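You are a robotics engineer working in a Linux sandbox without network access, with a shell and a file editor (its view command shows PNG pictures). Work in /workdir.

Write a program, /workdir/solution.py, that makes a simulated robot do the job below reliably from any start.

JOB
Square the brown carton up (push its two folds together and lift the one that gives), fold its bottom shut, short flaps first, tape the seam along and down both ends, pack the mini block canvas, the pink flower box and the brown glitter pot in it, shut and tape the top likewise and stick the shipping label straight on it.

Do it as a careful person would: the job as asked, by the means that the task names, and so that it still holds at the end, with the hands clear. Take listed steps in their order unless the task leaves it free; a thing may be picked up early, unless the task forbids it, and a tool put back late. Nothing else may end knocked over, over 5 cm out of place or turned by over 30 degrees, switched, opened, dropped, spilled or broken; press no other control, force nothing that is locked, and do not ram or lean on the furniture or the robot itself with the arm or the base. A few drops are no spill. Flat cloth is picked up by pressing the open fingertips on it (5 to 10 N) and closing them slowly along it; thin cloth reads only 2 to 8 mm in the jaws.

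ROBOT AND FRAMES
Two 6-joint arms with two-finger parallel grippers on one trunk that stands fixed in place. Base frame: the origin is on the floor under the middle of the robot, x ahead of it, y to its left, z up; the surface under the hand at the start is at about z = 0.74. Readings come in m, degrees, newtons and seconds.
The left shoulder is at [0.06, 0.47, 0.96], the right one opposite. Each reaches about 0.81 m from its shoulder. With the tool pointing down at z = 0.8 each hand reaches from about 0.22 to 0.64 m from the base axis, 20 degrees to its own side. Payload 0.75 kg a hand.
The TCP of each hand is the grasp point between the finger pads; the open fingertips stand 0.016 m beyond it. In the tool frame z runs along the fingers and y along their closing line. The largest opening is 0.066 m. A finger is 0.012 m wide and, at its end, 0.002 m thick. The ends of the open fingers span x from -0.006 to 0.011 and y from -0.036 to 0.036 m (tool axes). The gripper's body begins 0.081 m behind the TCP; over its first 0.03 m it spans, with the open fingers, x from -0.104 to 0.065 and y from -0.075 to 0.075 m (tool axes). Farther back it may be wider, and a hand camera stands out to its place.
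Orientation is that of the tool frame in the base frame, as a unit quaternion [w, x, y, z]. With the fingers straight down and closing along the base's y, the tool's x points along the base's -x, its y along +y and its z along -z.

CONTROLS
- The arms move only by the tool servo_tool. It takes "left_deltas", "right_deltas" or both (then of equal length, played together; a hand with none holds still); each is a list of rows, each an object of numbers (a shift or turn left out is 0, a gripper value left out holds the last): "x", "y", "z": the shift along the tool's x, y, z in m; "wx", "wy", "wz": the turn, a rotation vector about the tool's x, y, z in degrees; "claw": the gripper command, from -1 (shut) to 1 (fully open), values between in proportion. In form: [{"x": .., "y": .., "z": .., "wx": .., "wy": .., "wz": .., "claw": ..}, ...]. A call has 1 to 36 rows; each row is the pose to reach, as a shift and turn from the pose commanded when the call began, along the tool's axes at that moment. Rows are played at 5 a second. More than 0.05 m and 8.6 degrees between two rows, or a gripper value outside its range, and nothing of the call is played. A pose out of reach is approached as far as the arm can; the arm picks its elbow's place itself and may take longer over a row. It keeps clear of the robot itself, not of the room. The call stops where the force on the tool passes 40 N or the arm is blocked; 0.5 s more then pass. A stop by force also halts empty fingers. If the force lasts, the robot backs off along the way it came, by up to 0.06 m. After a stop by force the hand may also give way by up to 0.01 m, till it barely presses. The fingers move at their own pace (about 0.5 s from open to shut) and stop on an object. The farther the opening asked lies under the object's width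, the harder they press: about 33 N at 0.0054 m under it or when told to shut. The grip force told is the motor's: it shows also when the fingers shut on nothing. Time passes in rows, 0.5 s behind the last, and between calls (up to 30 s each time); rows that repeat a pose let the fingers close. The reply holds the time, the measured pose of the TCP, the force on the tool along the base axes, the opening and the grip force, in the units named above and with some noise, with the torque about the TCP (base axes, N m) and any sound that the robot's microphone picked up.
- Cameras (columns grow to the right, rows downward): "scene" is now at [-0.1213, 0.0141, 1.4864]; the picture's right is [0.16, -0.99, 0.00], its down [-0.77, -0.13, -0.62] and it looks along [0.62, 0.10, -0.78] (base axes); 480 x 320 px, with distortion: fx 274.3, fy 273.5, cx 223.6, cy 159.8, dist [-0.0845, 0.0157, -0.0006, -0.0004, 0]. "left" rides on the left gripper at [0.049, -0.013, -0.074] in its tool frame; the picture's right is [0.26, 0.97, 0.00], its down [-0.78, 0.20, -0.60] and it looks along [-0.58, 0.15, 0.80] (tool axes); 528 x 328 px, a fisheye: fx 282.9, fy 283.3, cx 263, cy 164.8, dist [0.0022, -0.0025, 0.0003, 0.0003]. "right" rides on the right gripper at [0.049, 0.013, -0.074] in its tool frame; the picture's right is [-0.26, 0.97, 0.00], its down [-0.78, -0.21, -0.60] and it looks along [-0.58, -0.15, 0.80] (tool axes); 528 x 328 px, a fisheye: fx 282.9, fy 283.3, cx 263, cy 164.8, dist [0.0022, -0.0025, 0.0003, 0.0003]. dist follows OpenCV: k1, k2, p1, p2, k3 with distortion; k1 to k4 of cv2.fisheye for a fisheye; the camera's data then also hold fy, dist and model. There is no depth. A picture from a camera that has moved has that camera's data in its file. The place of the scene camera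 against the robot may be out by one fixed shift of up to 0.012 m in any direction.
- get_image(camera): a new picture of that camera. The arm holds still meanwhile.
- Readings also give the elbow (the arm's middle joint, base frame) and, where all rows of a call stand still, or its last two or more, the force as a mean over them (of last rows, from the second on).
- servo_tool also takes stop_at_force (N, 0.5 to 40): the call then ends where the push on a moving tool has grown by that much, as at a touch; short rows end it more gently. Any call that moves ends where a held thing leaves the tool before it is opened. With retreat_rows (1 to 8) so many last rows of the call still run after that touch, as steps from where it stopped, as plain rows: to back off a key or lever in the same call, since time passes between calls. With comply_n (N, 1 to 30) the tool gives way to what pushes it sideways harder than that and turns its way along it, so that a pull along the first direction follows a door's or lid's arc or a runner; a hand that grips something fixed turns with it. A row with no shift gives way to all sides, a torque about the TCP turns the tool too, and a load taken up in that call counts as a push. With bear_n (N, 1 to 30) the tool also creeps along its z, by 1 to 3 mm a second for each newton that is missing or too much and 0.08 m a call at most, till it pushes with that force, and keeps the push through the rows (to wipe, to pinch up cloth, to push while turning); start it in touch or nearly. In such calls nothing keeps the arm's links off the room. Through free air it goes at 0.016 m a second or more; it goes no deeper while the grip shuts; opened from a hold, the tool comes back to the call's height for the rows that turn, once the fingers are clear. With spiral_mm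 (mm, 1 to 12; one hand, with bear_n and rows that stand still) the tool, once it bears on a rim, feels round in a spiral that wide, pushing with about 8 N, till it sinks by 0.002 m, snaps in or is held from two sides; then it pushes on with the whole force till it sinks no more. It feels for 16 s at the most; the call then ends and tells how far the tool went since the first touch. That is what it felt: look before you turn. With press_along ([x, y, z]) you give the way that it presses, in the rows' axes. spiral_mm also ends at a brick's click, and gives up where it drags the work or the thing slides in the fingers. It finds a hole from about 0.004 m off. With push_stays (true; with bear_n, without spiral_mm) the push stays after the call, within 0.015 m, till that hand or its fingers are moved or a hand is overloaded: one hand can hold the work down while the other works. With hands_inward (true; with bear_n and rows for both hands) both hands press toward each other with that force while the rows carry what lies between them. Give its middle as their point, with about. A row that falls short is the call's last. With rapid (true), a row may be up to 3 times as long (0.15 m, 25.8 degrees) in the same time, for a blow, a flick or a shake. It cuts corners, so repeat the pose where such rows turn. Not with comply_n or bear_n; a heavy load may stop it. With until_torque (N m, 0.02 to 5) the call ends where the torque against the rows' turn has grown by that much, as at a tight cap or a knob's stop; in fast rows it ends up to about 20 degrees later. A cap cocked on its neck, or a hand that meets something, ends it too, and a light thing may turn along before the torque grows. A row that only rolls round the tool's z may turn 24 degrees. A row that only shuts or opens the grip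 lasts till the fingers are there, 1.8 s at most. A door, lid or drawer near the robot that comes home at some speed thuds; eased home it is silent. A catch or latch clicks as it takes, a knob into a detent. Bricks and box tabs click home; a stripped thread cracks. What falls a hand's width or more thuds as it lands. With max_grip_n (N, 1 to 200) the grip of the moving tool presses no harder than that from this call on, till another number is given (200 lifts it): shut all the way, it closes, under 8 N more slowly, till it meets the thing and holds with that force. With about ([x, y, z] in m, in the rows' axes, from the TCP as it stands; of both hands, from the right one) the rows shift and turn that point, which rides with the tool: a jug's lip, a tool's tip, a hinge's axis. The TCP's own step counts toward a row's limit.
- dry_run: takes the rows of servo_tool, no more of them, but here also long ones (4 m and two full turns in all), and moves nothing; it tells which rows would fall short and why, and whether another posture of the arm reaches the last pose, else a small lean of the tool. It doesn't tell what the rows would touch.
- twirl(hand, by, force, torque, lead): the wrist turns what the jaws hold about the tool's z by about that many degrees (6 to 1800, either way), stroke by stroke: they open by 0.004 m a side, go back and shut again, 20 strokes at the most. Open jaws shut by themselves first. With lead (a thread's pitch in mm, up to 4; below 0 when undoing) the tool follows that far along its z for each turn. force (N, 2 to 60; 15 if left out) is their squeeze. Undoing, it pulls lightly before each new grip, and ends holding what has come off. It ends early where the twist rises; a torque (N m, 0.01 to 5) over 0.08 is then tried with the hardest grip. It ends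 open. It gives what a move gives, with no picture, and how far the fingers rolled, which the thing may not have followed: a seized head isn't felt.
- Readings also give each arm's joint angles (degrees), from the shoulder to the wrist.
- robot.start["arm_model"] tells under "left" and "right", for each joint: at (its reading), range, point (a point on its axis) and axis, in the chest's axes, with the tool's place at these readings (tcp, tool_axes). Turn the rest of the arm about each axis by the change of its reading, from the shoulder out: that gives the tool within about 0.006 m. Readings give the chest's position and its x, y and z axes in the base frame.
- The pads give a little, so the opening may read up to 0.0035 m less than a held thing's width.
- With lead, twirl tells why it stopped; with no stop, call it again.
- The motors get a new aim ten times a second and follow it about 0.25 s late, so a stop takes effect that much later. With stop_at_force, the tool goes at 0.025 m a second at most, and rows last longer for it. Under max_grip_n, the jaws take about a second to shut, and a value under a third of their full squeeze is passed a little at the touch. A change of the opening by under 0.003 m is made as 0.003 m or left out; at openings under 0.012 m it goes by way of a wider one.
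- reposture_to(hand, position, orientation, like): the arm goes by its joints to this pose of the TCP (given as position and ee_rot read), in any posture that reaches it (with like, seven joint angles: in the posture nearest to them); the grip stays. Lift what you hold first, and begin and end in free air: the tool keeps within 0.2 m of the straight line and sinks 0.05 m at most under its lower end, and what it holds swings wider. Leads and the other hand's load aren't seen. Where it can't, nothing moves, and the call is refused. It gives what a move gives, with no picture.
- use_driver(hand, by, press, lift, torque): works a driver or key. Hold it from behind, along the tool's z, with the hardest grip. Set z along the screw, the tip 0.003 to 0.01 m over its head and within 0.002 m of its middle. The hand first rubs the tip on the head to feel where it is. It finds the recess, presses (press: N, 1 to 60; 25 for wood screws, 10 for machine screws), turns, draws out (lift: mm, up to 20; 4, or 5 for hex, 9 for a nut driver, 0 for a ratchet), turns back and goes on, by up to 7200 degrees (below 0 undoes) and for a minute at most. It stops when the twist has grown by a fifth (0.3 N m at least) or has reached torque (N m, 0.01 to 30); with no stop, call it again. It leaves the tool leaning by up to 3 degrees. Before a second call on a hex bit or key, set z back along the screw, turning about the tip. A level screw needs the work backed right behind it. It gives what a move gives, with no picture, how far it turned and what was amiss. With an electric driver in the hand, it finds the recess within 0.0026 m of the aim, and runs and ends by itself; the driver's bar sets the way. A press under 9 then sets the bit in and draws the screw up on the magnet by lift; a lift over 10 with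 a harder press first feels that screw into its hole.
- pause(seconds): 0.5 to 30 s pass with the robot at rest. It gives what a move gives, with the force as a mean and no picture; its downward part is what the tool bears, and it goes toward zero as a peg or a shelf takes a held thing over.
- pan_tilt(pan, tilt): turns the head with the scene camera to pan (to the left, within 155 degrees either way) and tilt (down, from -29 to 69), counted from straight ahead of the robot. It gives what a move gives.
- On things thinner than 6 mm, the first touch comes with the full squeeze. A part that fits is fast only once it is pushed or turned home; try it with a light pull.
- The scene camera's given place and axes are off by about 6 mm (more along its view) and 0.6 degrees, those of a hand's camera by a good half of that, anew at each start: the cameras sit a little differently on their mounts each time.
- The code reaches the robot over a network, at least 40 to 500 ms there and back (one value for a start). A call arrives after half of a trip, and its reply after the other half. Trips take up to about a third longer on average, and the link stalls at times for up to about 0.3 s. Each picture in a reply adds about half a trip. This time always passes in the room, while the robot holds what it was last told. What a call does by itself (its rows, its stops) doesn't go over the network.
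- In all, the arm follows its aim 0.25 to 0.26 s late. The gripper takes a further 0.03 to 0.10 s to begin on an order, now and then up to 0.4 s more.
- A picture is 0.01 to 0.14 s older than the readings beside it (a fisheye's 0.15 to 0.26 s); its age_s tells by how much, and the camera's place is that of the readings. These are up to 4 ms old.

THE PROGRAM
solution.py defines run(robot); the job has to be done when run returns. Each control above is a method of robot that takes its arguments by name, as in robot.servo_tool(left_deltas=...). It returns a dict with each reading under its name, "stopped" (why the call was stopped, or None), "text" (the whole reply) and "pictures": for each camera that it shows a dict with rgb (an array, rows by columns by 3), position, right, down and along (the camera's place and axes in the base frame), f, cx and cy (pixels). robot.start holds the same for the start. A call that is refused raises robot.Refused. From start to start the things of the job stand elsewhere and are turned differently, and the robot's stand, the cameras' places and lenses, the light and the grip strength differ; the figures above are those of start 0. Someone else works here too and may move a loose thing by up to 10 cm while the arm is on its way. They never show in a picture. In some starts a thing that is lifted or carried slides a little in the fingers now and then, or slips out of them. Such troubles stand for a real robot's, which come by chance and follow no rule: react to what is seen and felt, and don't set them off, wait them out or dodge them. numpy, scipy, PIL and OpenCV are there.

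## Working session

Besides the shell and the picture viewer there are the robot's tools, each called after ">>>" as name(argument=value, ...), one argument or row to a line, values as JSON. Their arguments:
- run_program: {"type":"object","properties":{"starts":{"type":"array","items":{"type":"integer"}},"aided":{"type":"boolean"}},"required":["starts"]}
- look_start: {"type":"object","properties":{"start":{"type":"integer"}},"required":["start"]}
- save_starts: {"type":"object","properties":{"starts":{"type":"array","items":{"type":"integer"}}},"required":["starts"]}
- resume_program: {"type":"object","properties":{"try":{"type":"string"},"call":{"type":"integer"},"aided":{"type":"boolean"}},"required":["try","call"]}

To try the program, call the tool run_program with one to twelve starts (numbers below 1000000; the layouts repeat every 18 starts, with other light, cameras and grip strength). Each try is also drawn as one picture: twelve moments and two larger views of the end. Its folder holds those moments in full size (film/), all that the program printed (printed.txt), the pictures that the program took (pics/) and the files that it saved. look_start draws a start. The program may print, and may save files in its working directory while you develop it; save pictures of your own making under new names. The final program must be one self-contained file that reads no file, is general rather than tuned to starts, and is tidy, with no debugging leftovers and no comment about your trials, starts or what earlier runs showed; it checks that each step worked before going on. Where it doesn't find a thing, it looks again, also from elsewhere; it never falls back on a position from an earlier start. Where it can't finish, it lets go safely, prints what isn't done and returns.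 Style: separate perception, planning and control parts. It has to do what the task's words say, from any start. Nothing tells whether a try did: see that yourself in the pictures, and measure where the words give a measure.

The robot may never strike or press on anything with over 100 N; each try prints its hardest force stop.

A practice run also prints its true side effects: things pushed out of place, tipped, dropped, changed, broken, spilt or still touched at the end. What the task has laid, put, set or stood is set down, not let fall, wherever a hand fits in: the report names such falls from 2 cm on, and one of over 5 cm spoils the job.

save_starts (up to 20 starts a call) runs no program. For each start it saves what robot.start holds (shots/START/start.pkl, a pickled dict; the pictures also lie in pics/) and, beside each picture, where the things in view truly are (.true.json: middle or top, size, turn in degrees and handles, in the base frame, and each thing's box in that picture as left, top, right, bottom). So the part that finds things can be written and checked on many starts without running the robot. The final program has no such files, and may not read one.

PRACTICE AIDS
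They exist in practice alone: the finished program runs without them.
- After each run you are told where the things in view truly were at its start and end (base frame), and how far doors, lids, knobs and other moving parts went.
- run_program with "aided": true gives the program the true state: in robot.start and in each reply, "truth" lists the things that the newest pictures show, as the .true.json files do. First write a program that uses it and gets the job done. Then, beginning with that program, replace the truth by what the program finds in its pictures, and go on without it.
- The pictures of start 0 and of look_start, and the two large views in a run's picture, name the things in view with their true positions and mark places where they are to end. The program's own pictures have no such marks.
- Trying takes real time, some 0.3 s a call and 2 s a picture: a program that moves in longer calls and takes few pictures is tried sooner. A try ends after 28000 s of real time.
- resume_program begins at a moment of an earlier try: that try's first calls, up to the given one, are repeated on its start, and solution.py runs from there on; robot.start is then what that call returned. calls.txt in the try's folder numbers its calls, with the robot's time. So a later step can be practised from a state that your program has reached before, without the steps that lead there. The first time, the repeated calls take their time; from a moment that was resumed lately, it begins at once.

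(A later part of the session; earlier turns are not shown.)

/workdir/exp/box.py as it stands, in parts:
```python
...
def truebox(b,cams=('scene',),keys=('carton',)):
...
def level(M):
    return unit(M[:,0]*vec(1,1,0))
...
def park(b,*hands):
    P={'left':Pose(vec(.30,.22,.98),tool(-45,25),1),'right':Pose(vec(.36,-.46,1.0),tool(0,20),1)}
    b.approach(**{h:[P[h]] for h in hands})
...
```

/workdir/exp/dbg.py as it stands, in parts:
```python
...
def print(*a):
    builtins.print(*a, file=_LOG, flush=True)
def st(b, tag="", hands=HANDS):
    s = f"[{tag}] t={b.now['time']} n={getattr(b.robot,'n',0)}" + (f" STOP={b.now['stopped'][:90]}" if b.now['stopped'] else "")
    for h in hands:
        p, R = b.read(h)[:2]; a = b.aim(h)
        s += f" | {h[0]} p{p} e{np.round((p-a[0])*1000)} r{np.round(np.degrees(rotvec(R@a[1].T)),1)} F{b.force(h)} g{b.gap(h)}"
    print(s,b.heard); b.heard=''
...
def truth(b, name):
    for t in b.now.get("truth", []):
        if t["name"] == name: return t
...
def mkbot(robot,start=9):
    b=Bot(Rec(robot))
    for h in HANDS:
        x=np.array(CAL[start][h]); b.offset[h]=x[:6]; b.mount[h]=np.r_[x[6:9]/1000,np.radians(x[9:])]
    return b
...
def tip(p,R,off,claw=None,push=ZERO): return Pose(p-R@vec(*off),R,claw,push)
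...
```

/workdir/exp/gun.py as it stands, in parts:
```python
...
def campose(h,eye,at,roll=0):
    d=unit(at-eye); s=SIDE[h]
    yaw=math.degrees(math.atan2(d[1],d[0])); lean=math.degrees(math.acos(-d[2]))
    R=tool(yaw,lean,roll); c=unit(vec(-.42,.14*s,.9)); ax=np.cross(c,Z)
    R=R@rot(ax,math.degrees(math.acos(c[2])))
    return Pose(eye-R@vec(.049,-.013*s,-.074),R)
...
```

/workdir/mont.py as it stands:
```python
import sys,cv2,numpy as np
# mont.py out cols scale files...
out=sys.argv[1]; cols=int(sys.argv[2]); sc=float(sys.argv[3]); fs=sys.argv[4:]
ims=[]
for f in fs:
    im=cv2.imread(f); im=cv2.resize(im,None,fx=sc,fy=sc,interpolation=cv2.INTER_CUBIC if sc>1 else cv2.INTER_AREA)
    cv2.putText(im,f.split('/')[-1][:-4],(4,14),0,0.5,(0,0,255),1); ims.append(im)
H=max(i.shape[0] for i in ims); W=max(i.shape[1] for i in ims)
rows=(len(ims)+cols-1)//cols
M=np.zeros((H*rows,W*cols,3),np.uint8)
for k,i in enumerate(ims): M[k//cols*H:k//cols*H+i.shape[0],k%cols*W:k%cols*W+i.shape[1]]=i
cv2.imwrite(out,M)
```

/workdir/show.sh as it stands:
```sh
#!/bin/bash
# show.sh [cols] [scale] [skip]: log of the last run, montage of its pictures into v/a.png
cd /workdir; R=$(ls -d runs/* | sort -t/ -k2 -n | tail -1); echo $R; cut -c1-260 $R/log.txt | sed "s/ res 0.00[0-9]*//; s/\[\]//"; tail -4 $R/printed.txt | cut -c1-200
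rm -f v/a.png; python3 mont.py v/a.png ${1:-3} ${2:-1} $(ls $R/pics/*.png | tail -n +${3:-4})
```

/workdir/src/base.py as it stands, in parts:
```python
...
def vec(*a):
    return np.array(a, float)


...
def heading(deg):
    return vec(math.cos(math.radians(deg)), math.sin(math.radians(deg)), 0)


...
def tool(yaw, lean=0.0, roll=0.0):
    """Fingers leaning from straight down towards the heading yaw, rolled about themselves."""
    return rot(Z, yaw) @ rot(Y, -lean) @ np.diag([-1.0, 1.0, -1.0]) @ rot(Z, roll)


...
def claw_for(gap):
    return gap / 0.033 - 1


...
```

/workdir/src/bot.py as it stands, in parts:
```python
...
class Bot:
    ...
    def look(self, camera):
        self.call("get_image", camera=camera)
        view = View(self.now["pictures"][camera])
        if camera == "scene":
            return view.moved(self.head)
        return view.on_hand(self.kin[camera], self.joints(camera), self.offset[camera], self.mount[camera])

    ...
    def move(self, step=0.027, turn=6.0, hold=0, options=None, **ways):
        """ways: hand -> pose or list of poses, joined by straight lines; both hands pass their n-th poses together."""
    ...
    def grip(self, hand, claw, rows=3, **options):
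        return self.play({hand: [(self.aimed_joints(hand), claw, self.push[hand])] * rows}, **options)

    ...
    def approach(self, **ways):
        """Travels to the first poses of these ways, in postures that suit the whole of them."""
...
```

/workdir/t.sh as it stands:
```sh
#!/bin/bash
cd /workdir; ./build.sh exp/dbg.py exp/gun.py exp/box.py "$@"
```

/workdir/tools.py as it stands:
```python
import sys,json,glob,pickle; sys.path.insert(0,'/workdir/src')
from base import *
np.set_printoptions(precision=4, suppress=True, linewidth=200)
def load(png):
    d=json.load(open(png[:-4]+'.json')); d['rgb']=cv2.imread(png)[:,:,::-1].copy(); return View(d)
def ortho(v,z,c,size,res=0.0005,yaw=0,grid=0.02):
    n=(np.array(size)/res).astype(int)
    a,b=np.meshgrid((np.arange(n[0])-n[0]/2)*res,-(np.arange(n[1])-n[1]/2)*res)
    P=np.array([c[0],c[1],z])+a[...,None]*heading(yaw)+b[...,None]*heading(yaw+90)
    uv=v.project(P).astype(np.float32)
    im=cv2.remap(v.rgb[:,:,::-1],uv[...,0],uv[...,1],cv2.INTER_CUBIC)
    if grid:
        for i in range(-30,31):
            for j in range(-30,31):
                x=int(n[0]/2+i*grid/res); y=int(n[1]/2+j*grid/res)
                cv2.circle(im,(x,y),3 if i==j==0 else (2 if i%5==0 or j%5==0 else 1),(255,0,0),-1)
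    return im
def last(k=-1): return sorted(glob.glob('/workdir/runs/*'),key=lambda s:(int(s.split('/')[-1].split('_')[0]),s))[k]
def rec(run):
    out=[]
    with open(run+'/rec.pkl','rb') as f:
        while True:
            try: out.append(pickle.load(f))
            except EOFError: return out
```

```bash
cd /workdir && ./show.sh 6 .5 1 | sed 's/ u \[[^]]*\]//; s/ [bflr]Bf=[-0-9]*//g; s/ [blr]w=[0-9]*//g; s/ r\[[^]]*\]//g; s/ F\[[^]]*\]//g'; python3 mont.py v/a.png 3 1 $(ls runs/068_start9/pics/*scene.png | tail -6)
```

```text
runs/068_start9
[lift] t=561.2 n=6 | r p[ 0.427 -0.537  0.86 ] e[-1.  1. -1.] g0.0217 
   in hand [-2.  2. -3.]
    box [ 0.396 -0.193  0.797] a [-0.373  0.928 -0.001]  btf=46 ftf=48 ltf=94 rtf=94 
[pressed] t=567.7 n=11 | l p[ 0.362 -0.119  0.871] e[-4.  1.  1.] g0.066 
    box [ 0.396 -0.193  0.797] a [-0.373  0.928 -0.001]  btf=90 ftf=90 ltf=94 rtf=94 
    box [ 0.396 -0.193  0.797] a [-0.373  0.928 -0.001]  btf=90 ftf=90 ltf=94 rtf=94 
   gun lean 35.3 tcp [-47. -18. -10.]
[front] t=578.6 n=17 | r p[ 0.456 -0.313  1.   ] e[-0.  3.  4.] g0.0217 
   gun lean 34.8 tcp [-47. -19. -11.]
      roller [-147.   -1.  -46.] 76.2 cmd [-0.15 -0.05 76.  ]
[touch] t=581.4 n=19 | r p[ 0.446 -0.289  0.998] e[-1.  4.  2.] g0.0217 
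      roller [-120.   -0.  -48.] 76.4 cmd [-0.126 -0.05  76.     4.   ]
[touch] t=582.7 n=20 | r p[ 0.446 -0.287  0.999] e[-1.  6.  3.] g0.0219 heard: rip
      roller [-116.   -4.  -47.] 77.3 cmd [-0.126 -0.05  76.     5.   ]
[touch] t=584.0 n=21 | r p[ 0.447 -0.287  0.999] e[-1.  6.  3.] g0.0221 
      roller [-114.   -4.  -47.] 77.7 cmd [-0.126 -0.05  76.     6.   ]
[up] t=592.4 n=23 | r p[ 0.406 -0.194  1.054] e[-3.  4. -0.] g0.0216 heard: rip, rip, rip
      roller [-46.   0.  12.] 67.6 cmd [-0.05   0.012 68.     2.    -7.   ]
    box [ 0.396 -0.193  0.797] a [-0.373  0.928  0.   ]  btf=90 ftf=91 ltf=96 rtf=94 
    box [ 0.396 -0.193  0.797] a [-0.374  0.927  0.   ]  btf=90 ftf=91 ltf=96 rtf=94 
[along] t=605.5 n=29 | r p[ 0.334 -0.017  1.032] e[-4.  5. -1.] g0.0216 heard: rip, rip, rip, rip
   gun lean 34.1 tcp [-49. -20. -10.]
      roller [92.  2.  9.] 50.9 cmd [ 0.085  0.012 50.     2.    -6.   ]
[held] t=608.5 n=31 | l p[ 0.433 -0.1    0.872] e[2. 0. 3.] g0.0009 | r p[ 0.334 -0.017  1.031] e[-4.  5. -1.] g0.0216 
[along] t=611.0 n=32 | r p[0.314 0.021 1.017] e[-9.  7. -7.] g0.0216 heard: rip
      roller [128.   5.  -2.] 48.7 cmd [ 0.108  0.012 45.     2.    -5.   ]
[edge] t=615.5 n=33 | r p[0.299 0.072 0.973] e[-0. -1.  3.] g0.0216 
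      roller [135.   1.  -6.] 30.4 cmd [ 0.135 -0.008 30.   ]
[wall] t=617.0 n=34 | r p[0.3   0.066 0.966] e[-1. -3.  1.] g0.0216 
      roller [123.   4.  -6.] 27.9 cmd [ 0.126 -0.008 28.    -3.     0.   ]
[wall] t=618.3 n=35 | r p[0.3   0.063 0.965] e[-1. -5.  0.] g0.0219 
      roller [119.   5.  -5.] 26.9 cmd [ 0.126 -0.008 28.    -4.     0.   ]
[wall] t=619.6 n=36 | r p[0.3   0.062 0.965] e[-1. -6.  0.] g0.0221 
      roller [118.   5.  -5.] 26.9 cmd [ 0.126 -0.008 28.    -5.     0.   ]
[wall] t=620.9 n=37 | r p[0.305 0.059 0.968] e[ 4. -9.  3.] g0.0226 heard: rip
      roller [113.   5.  -1.] 26.5 cmd [ 0.126 -0.008 28.    -6.     0.   ]
    box [ 0.396 -0.193  0.797] a [-0.373  0.928 -0.   ]  btf=90 ftf=91 ltf=96 rtf=94 
[down] t=622.7 n=39 | r p[0.305 0.06  0.955] e[ 3. -8.  0.] g0.0226 
      roller [113.   5. -13.] 26.2 cmd [ 0.126 -0.018 28.    -6.    -1.   ]
[down] t=624.2 n=40 | r p[0.306 0.061 0.944] e[ 4. -8. -1.] g0.0226 
      roller [113.   4. -23.] 25.9 cmd [ 0.126 -0.028 28.    -6.    -1.   ]
[down] t=625.8 n=41 | r p[0.306 0.06  0.937] e[ 5. -8.  2.] g0.0226 
      roller [113.   4. -31.] 26.2 cmd [ 0.126 -0.038 28.    -6.    -1.   ]
[down] t=627.3 n=42 | r p[0.306 0.06  0.925] e[ 5. -8. -0.] g0.0226 
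      roller [113.   3. -43.] 26.1 cmd [ 0.126 -0.048 28.    -6.    -1.   ]
[down] t=628.8 n=43 | r p[0.307 0.06  0.919] e[ 5. -9.  2.] g0.0226 
      roller [112.   4. -49.] 26.2 cmd [ 0.126 -0.055 28.    -6.    -1.   ]
[tilt] t=630.8 n=44 | r p[0.312 0.046 0.935] e[  6. -10.   2.] g0.0226 heard: snap, rip
      roller [109.   3. -47.] 31.6 cmd [ 0.126 -0.055 34.    -6.   ]
[out] t=634.9 n=45 | r p[0.329 0.002 1.086] e[-0.  1.  1.] g0.0226 heard: snap
   gun lean 34.4 tcp [-53. -11. -10.]
      roller [178.  -2.  35.] 70.0 cmd [ 0.17  0.04 70.  ]
[over] t=652.2 n=52 STOP=stopped in row 13 (right hand): the held thing left the tool; the commanded pose is now th | r p[ 0.427 -0.534  0.908] e[0. 0. 0.] g0.0 heard: thud, thud
[down] t=657.2 n=54 | r p[ 0.421 -0.538  0.76 ] e[-1. -3. -0.] g0.0 
    
    box [ 0.396 -0.193  0.797] a [-0.372  0.928 -0.001]  btf=90 ftf=91 ltf=96 rtf=94 
```

View /workdir/v/a.png

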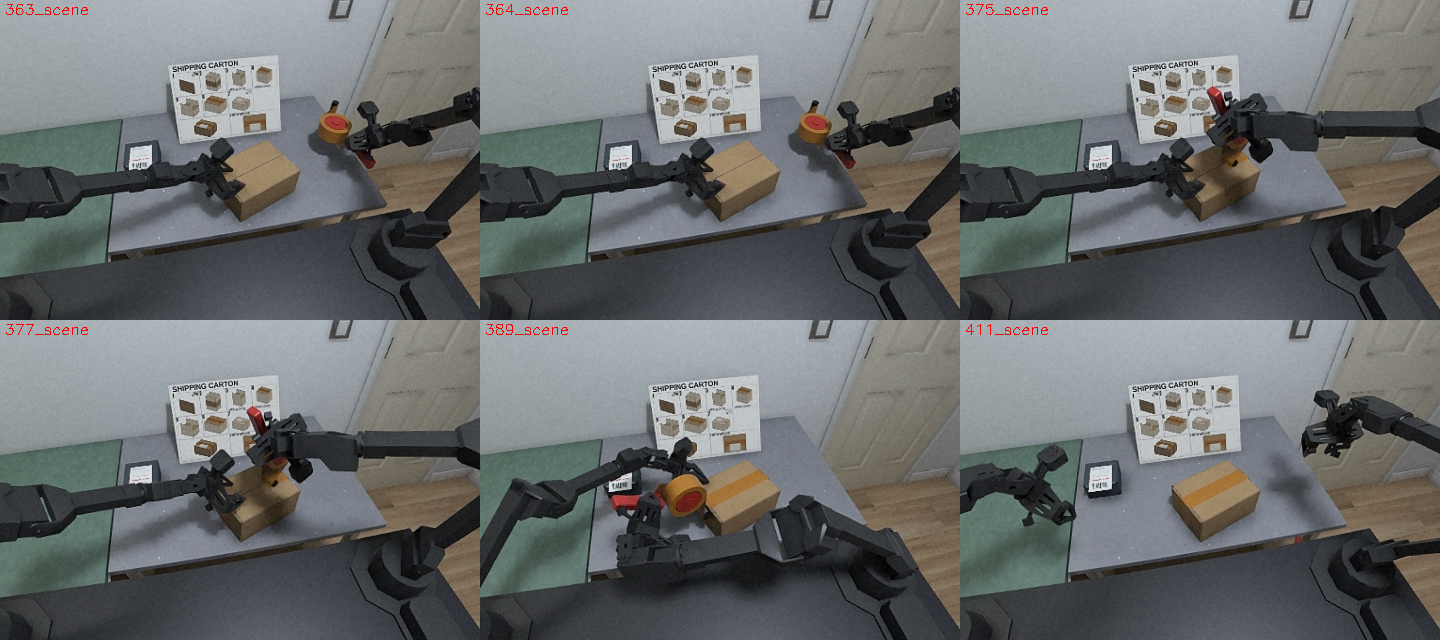

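```bash
cd /workdir
cat > exp/e34.py <<'E'
def lab(b,*cams):
    for c in cams:
        b.look(c); t=truth(b,'shipping label'); print('    ',c,t and {k:v for k,v in t.items() if k not in('name','box')})
def run(robot):
    b=mkbot(robot); robot=b.robot
    b.expect=(vec(.396,-.193,.797),np.column_stack([heading(112),np.cross(Z,heading(112)),Z]))
    c,M=truebox(b); a=level(M); o=vec(c[0],c[1],.856)
    b.approach(left=[campose('left',o+a*.26+Z*.06,o+a*.11-Z*.04)],right=[campose('right',o-a*.24+Z*.08,o-a*.11-Z*.04)]); b.look('left'); b.look('right'); park(b,'right')
    e=vec(.488,.176,.815); R=tool(0,75,90)
    P=lambda d,g,z=0: tip(e+X*d+Z*z,R,(.002,0,.014),claw_for(g))
    b.approach(left=[P(-.04,.025,.05),P(.015,.025)]); b.move(left=P(-.02,.025),hold=1); st(b,'before',['left']); lab(b,'left')
    b.move(left=P(.016,.025),step=.008,hold=2); st(b,'in',['left']); lab(b,'left')
    b.grip('left',-1,4,max_grip_n=200); st(b,'shut',['left']); lab(b,'left')
    for d,z in ((0,.005),(-.03,.01),(-.09,.02),(-.11,.1)):
        b.move(left=P(d,0,z),step=.008,hold=1); st(b,d,['left']); lab(b,'left')
    lab(b,'scene')
E
./t.sh exp/e34.py && python3 sim.py runs/068_start9 2>&1 | tail | cut -c1-600; tail -1 runs/068_start9/calls.txt
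```

```text
ok 27 s
358 664.8 s get_image
```

>>> resume_program(
  try="068_start9",
  call=358,
  aided=true,
)

```text
start 9: the program ran to its end; ended at 694 s after 23 calls; force stops 0; side effects: order label is still touched; picture: runs/069_start9/film.png
truly, at the start (base frame, m): brown carton middle [0.435, -0.09, 0.742], turned -90.0 degrees; mini block canvas middle [0.35, 0.1, 0.757], turned -87.0 degrees; brown carton inside top [0.385, -0.09, 0.823], turned -90.0 degrees; pink flower box middle [0.408, 0.21, 0.757], turned -159.0 degrees; brown glitter pot middle [0.517, 0.065, 0.76], turned 143.0 degrees; shipping label middle [0.545, 0.175, 0.815], turned -90.0 degrees; label feeder middle [0.571, 0.175, 0.777], turned -90.0 degrees; brown carton left bottom flap middle [0.343, -0.06, 0.748], turned to 0.0 degrees (shut 90.0, open 0.0); brown carton back bottom flap middle [0.339, -0.25, 0.751], turned to 0.0 degrees (shut 90.0, open 0.0); brown carton front bottom flap middle [0.339, -0.09, 0.742], turned to 0.0 degrees (shut 90.0, open 0.0); brown carton left wall middle [0.435, -0.06, 0.748], turned to 2.0 degrees (shut 90.0, open 0.0); brown carton back wall middle [0.435, -0.25, 0.751], turned to 178.0 degrees (shut 90.0, open 0.0); brown carton left top flap middle [0.527, -0.06, 0.748], turned to 0.0 degrees (shut 90.0, open 0.0); brown carton front top flap middle [0.531, -0.09, 0.742], turned to 0.0 degrees (shut 90.0, open 0.0); brown carton back top flap middle [0.531, -0.25, 0.751], turned to 0.0 degrees (shut 90.0, open 0.0)
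truly, at the end (base frame, m): brown carton middle [0.472, -0.162, 0.797], turned -68.0 degrees; shipping label middle [0.412, 0.172, 0.893], turned -90.0 degrees; label feeder middle [0.571, 0.176, 0.777], turned -90.0 degrees; brown carton right top flap middle [0.422, -0.26, 0.846], turned to 94.3 degrees (shut 90.0, open 0.0); brown carton right wall middle [0.437, -0.297, 0.797], turned to 89.2 degrees (shut 90.0, open 0.0); red tape gun middle [0.468, -0.517, 0.769], turned 7.0 degrees; brown carton left wall middle [0.355, -0.089, 0.797], turned to 89.2 degrees (shut 90.0, open 0.0); brown carton back top flap middle [0.358, -0.209, 0.853], turned to 90.5 degrees (shut 90.0, open 0.0); brown carton left top flap middle [0.37, -0.127, 0.846], turned to 93.8 degrees (shut 90.0, open 0.0); brown carton back wall middle [0.32, -0.225, 0.797], turned to 90.8 degrees (shut 90.0, open 0.0); brown carton front top flap middle [0.434, -0.177, 0.853], turned to 90.5 degrees (shut 90.0, open 0.0); brown carton left bottom flap middle [0.37, -0.127, 0.745], turned to 89.8 degrees (shut 90.0, open 0.0); brown carton back bottom flap middle [0.358, -0.209, 0.742], turned to 90.0 degrees (shut 90.0, open 0.0); brown carton front bottom flap middle [0.434, -0.177, 0.742], turned to 90.0 degrees (shut 90.0, open 0.0)
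truly, parts that move: brown carton left bottom flap turns from 90 (shut) to 0 (open) degrees: 0 at the start, 0 to 89.8 on the way, 89.8 at the end; brown carton back bottom flap turns from 90 (shut) to 0 (open) degrees: 0 at the start, 0 to 90 on the way, 90 at the end; brown carton front bottom flap turns from 90 (shut) to 0 (open) degrees: 0 at the start, 0 to 90 on the way, 90 at the end; brown carton left wall turns from 90 (shut) to 0 (open) degrees: 2 at the start, 2 to 89.2 on the way, 89.2 at the end; brown carton back wall turns from 90 (shut) to 0 (open) degrees: 178 at the start, 90.8 to 178 on the way, 90.8 at the end; brown carton left top flap turns from 90 (shut) to 0 (open) degrees: 0 at the start, 0 to 93.8 on the way, 93.8 at the end; brown carton front top flap turns from 90 (shut) to 0 (open) degrees: 0 at the start, 0 to 90.5 on the way, 90.5 at the end; brown carton back top flap turns from 90 (shut) to 0 (open) degrees: 0 at the start, 0 to 90.6 on the way, 90.5 at the end
```

```bash
cd /workdir && ./show.sh 3 1 2 | sed 's/ u \[[^]]*\]//; s/ [bflr]Bf=[-0-9]*//g; s/ [blr]w=[0-9]*//g; s/ r\[[^]]*\]//g'
```

```text
runs/069_start9
    box [ 0.396 -0.193  0.797] a [-0.376  0.927 -0.002]  btf=90 ftf=90 ltf=94 
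[before] t=679.0 n=9 | l p[0.453 0.176 0.818] e[-2.  2. -0.] F[-3.8  5.1  5.7] g0.0249 
     left {'centre': [0.545, 0.176, 0.815], 'size': [0.076, 0.114, 0.0], 'yaw': -90.0, 'tilt': 0, 'foot_top_z': [0.814, 0.816]}
[in] t=681.4 n=11 | l p[0.488 0.179 0.819] e[-3.  5. -0.] F[-5.2  5.1  6.5] g0.0249 
     left {'centre': [0.545, 0.176, 0.815], 'size': [0.076, 0.114, 0.0], 'yaw': -90.0, 'tilt': 0, 'foot_top_z': [0.814, 0.816]}
[shut] t=683.3 n=13 | l p[0.489 0.178 0.825] e[-1.  4.  6.] F[-10.1   9.   13. ] g0.0008 
     left {'centre': [0.545, 0.176, 0.818], 'size': [0.076, 0.114, 0.0], 'yaw': -90.0, 'tilt': 0, 'foot_top_z': [0.815, 0.821]}
[0] t=685.1 n=15 | l p[0.472 0.176 0.827] e[-2.  2.  3.] F[ 4.6 -5.4 -7.8] g0.0 
     left {'centre': [0.526, 0.173, 0.827], 'size': [0.076, 0.114, 0.0], 'yaw': -91.0, 'tilt': 22, 'foot_top_z': [0.813, 0.84]}
[-0.03] t=687.1 n=17 | l p[0.441 0.176 0.83 ] e[-4.  2.  1.] F[ 4.5 -6.9 -9.2] g0.0 
     left {'centre': [0.497, 0.172, 0.821], 'size': [0.076, 0.114, 0.0], 'yaw': -91.0, 'tilt': 3, 'foot_top_z': [0.815, 0.828]}
[-0.09] t=689.8 n=19 | l p[0.382 0.175 0.839] e[-2.  1.  1.] F[ 3.4 -7.2 -8.3] g0.0 
     left {'centre': [0.431, 0.171, 0.811], 'size': [0.076, 0.114, 0.0], 'yaw': -91.0, 'tilt': 31, 'foot_top_z': [0.785, 0.837]}
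[-0.11] t=693.2 n=21 | l p[0.363 0.176 0.92 ] e[-2.  2.  1.] F[ 2.9 -8.5 -6.9] g0.0 
     left {'centre': [0.412, 0.172, 0.893], 'size': [0.076, 0.114, 0.0], 'yaw': -90.0, 'tilt': 31, 'foot_top_z': [0.866, 0.919]}
     scene {'centre': [0.412, 0.172, 0.893], 'size': [0.076, 0.114, 0.0], 'yaw': -90.0, 'tilt': 31, 'foot_top_z': [0.866, 0.919]}
```

View /workdir/v/a.png

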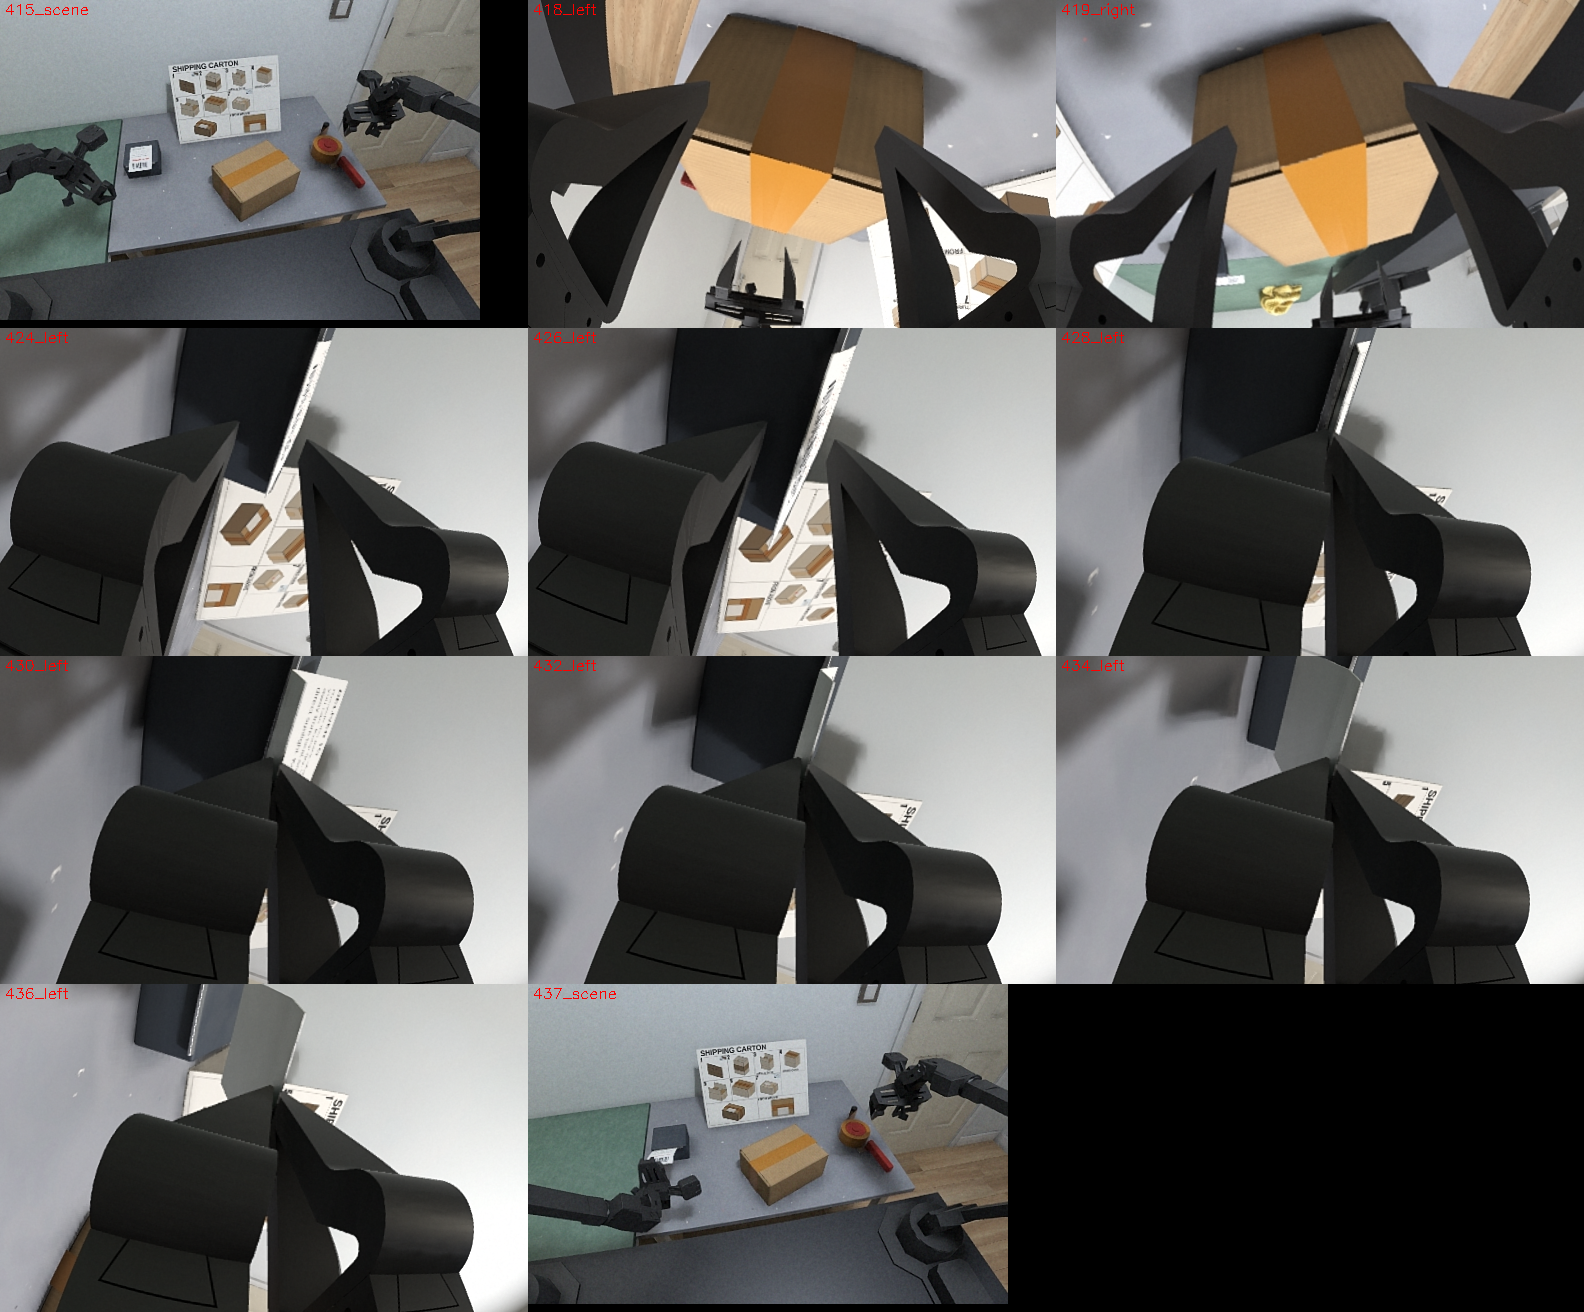

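```bash
cd /workdir; wc -l src/* exp/dbg.py exp/gun.py exp/box.py exp/pack.py exp/tape.py
```

```text
  200 src/base.py
  204 src/bot.py
   81 exp/dbg.py
   47 exp/gun.py
  142 exp/box.py
   34 exp/pack.py
   39 exp/tape.py
  747 total
```

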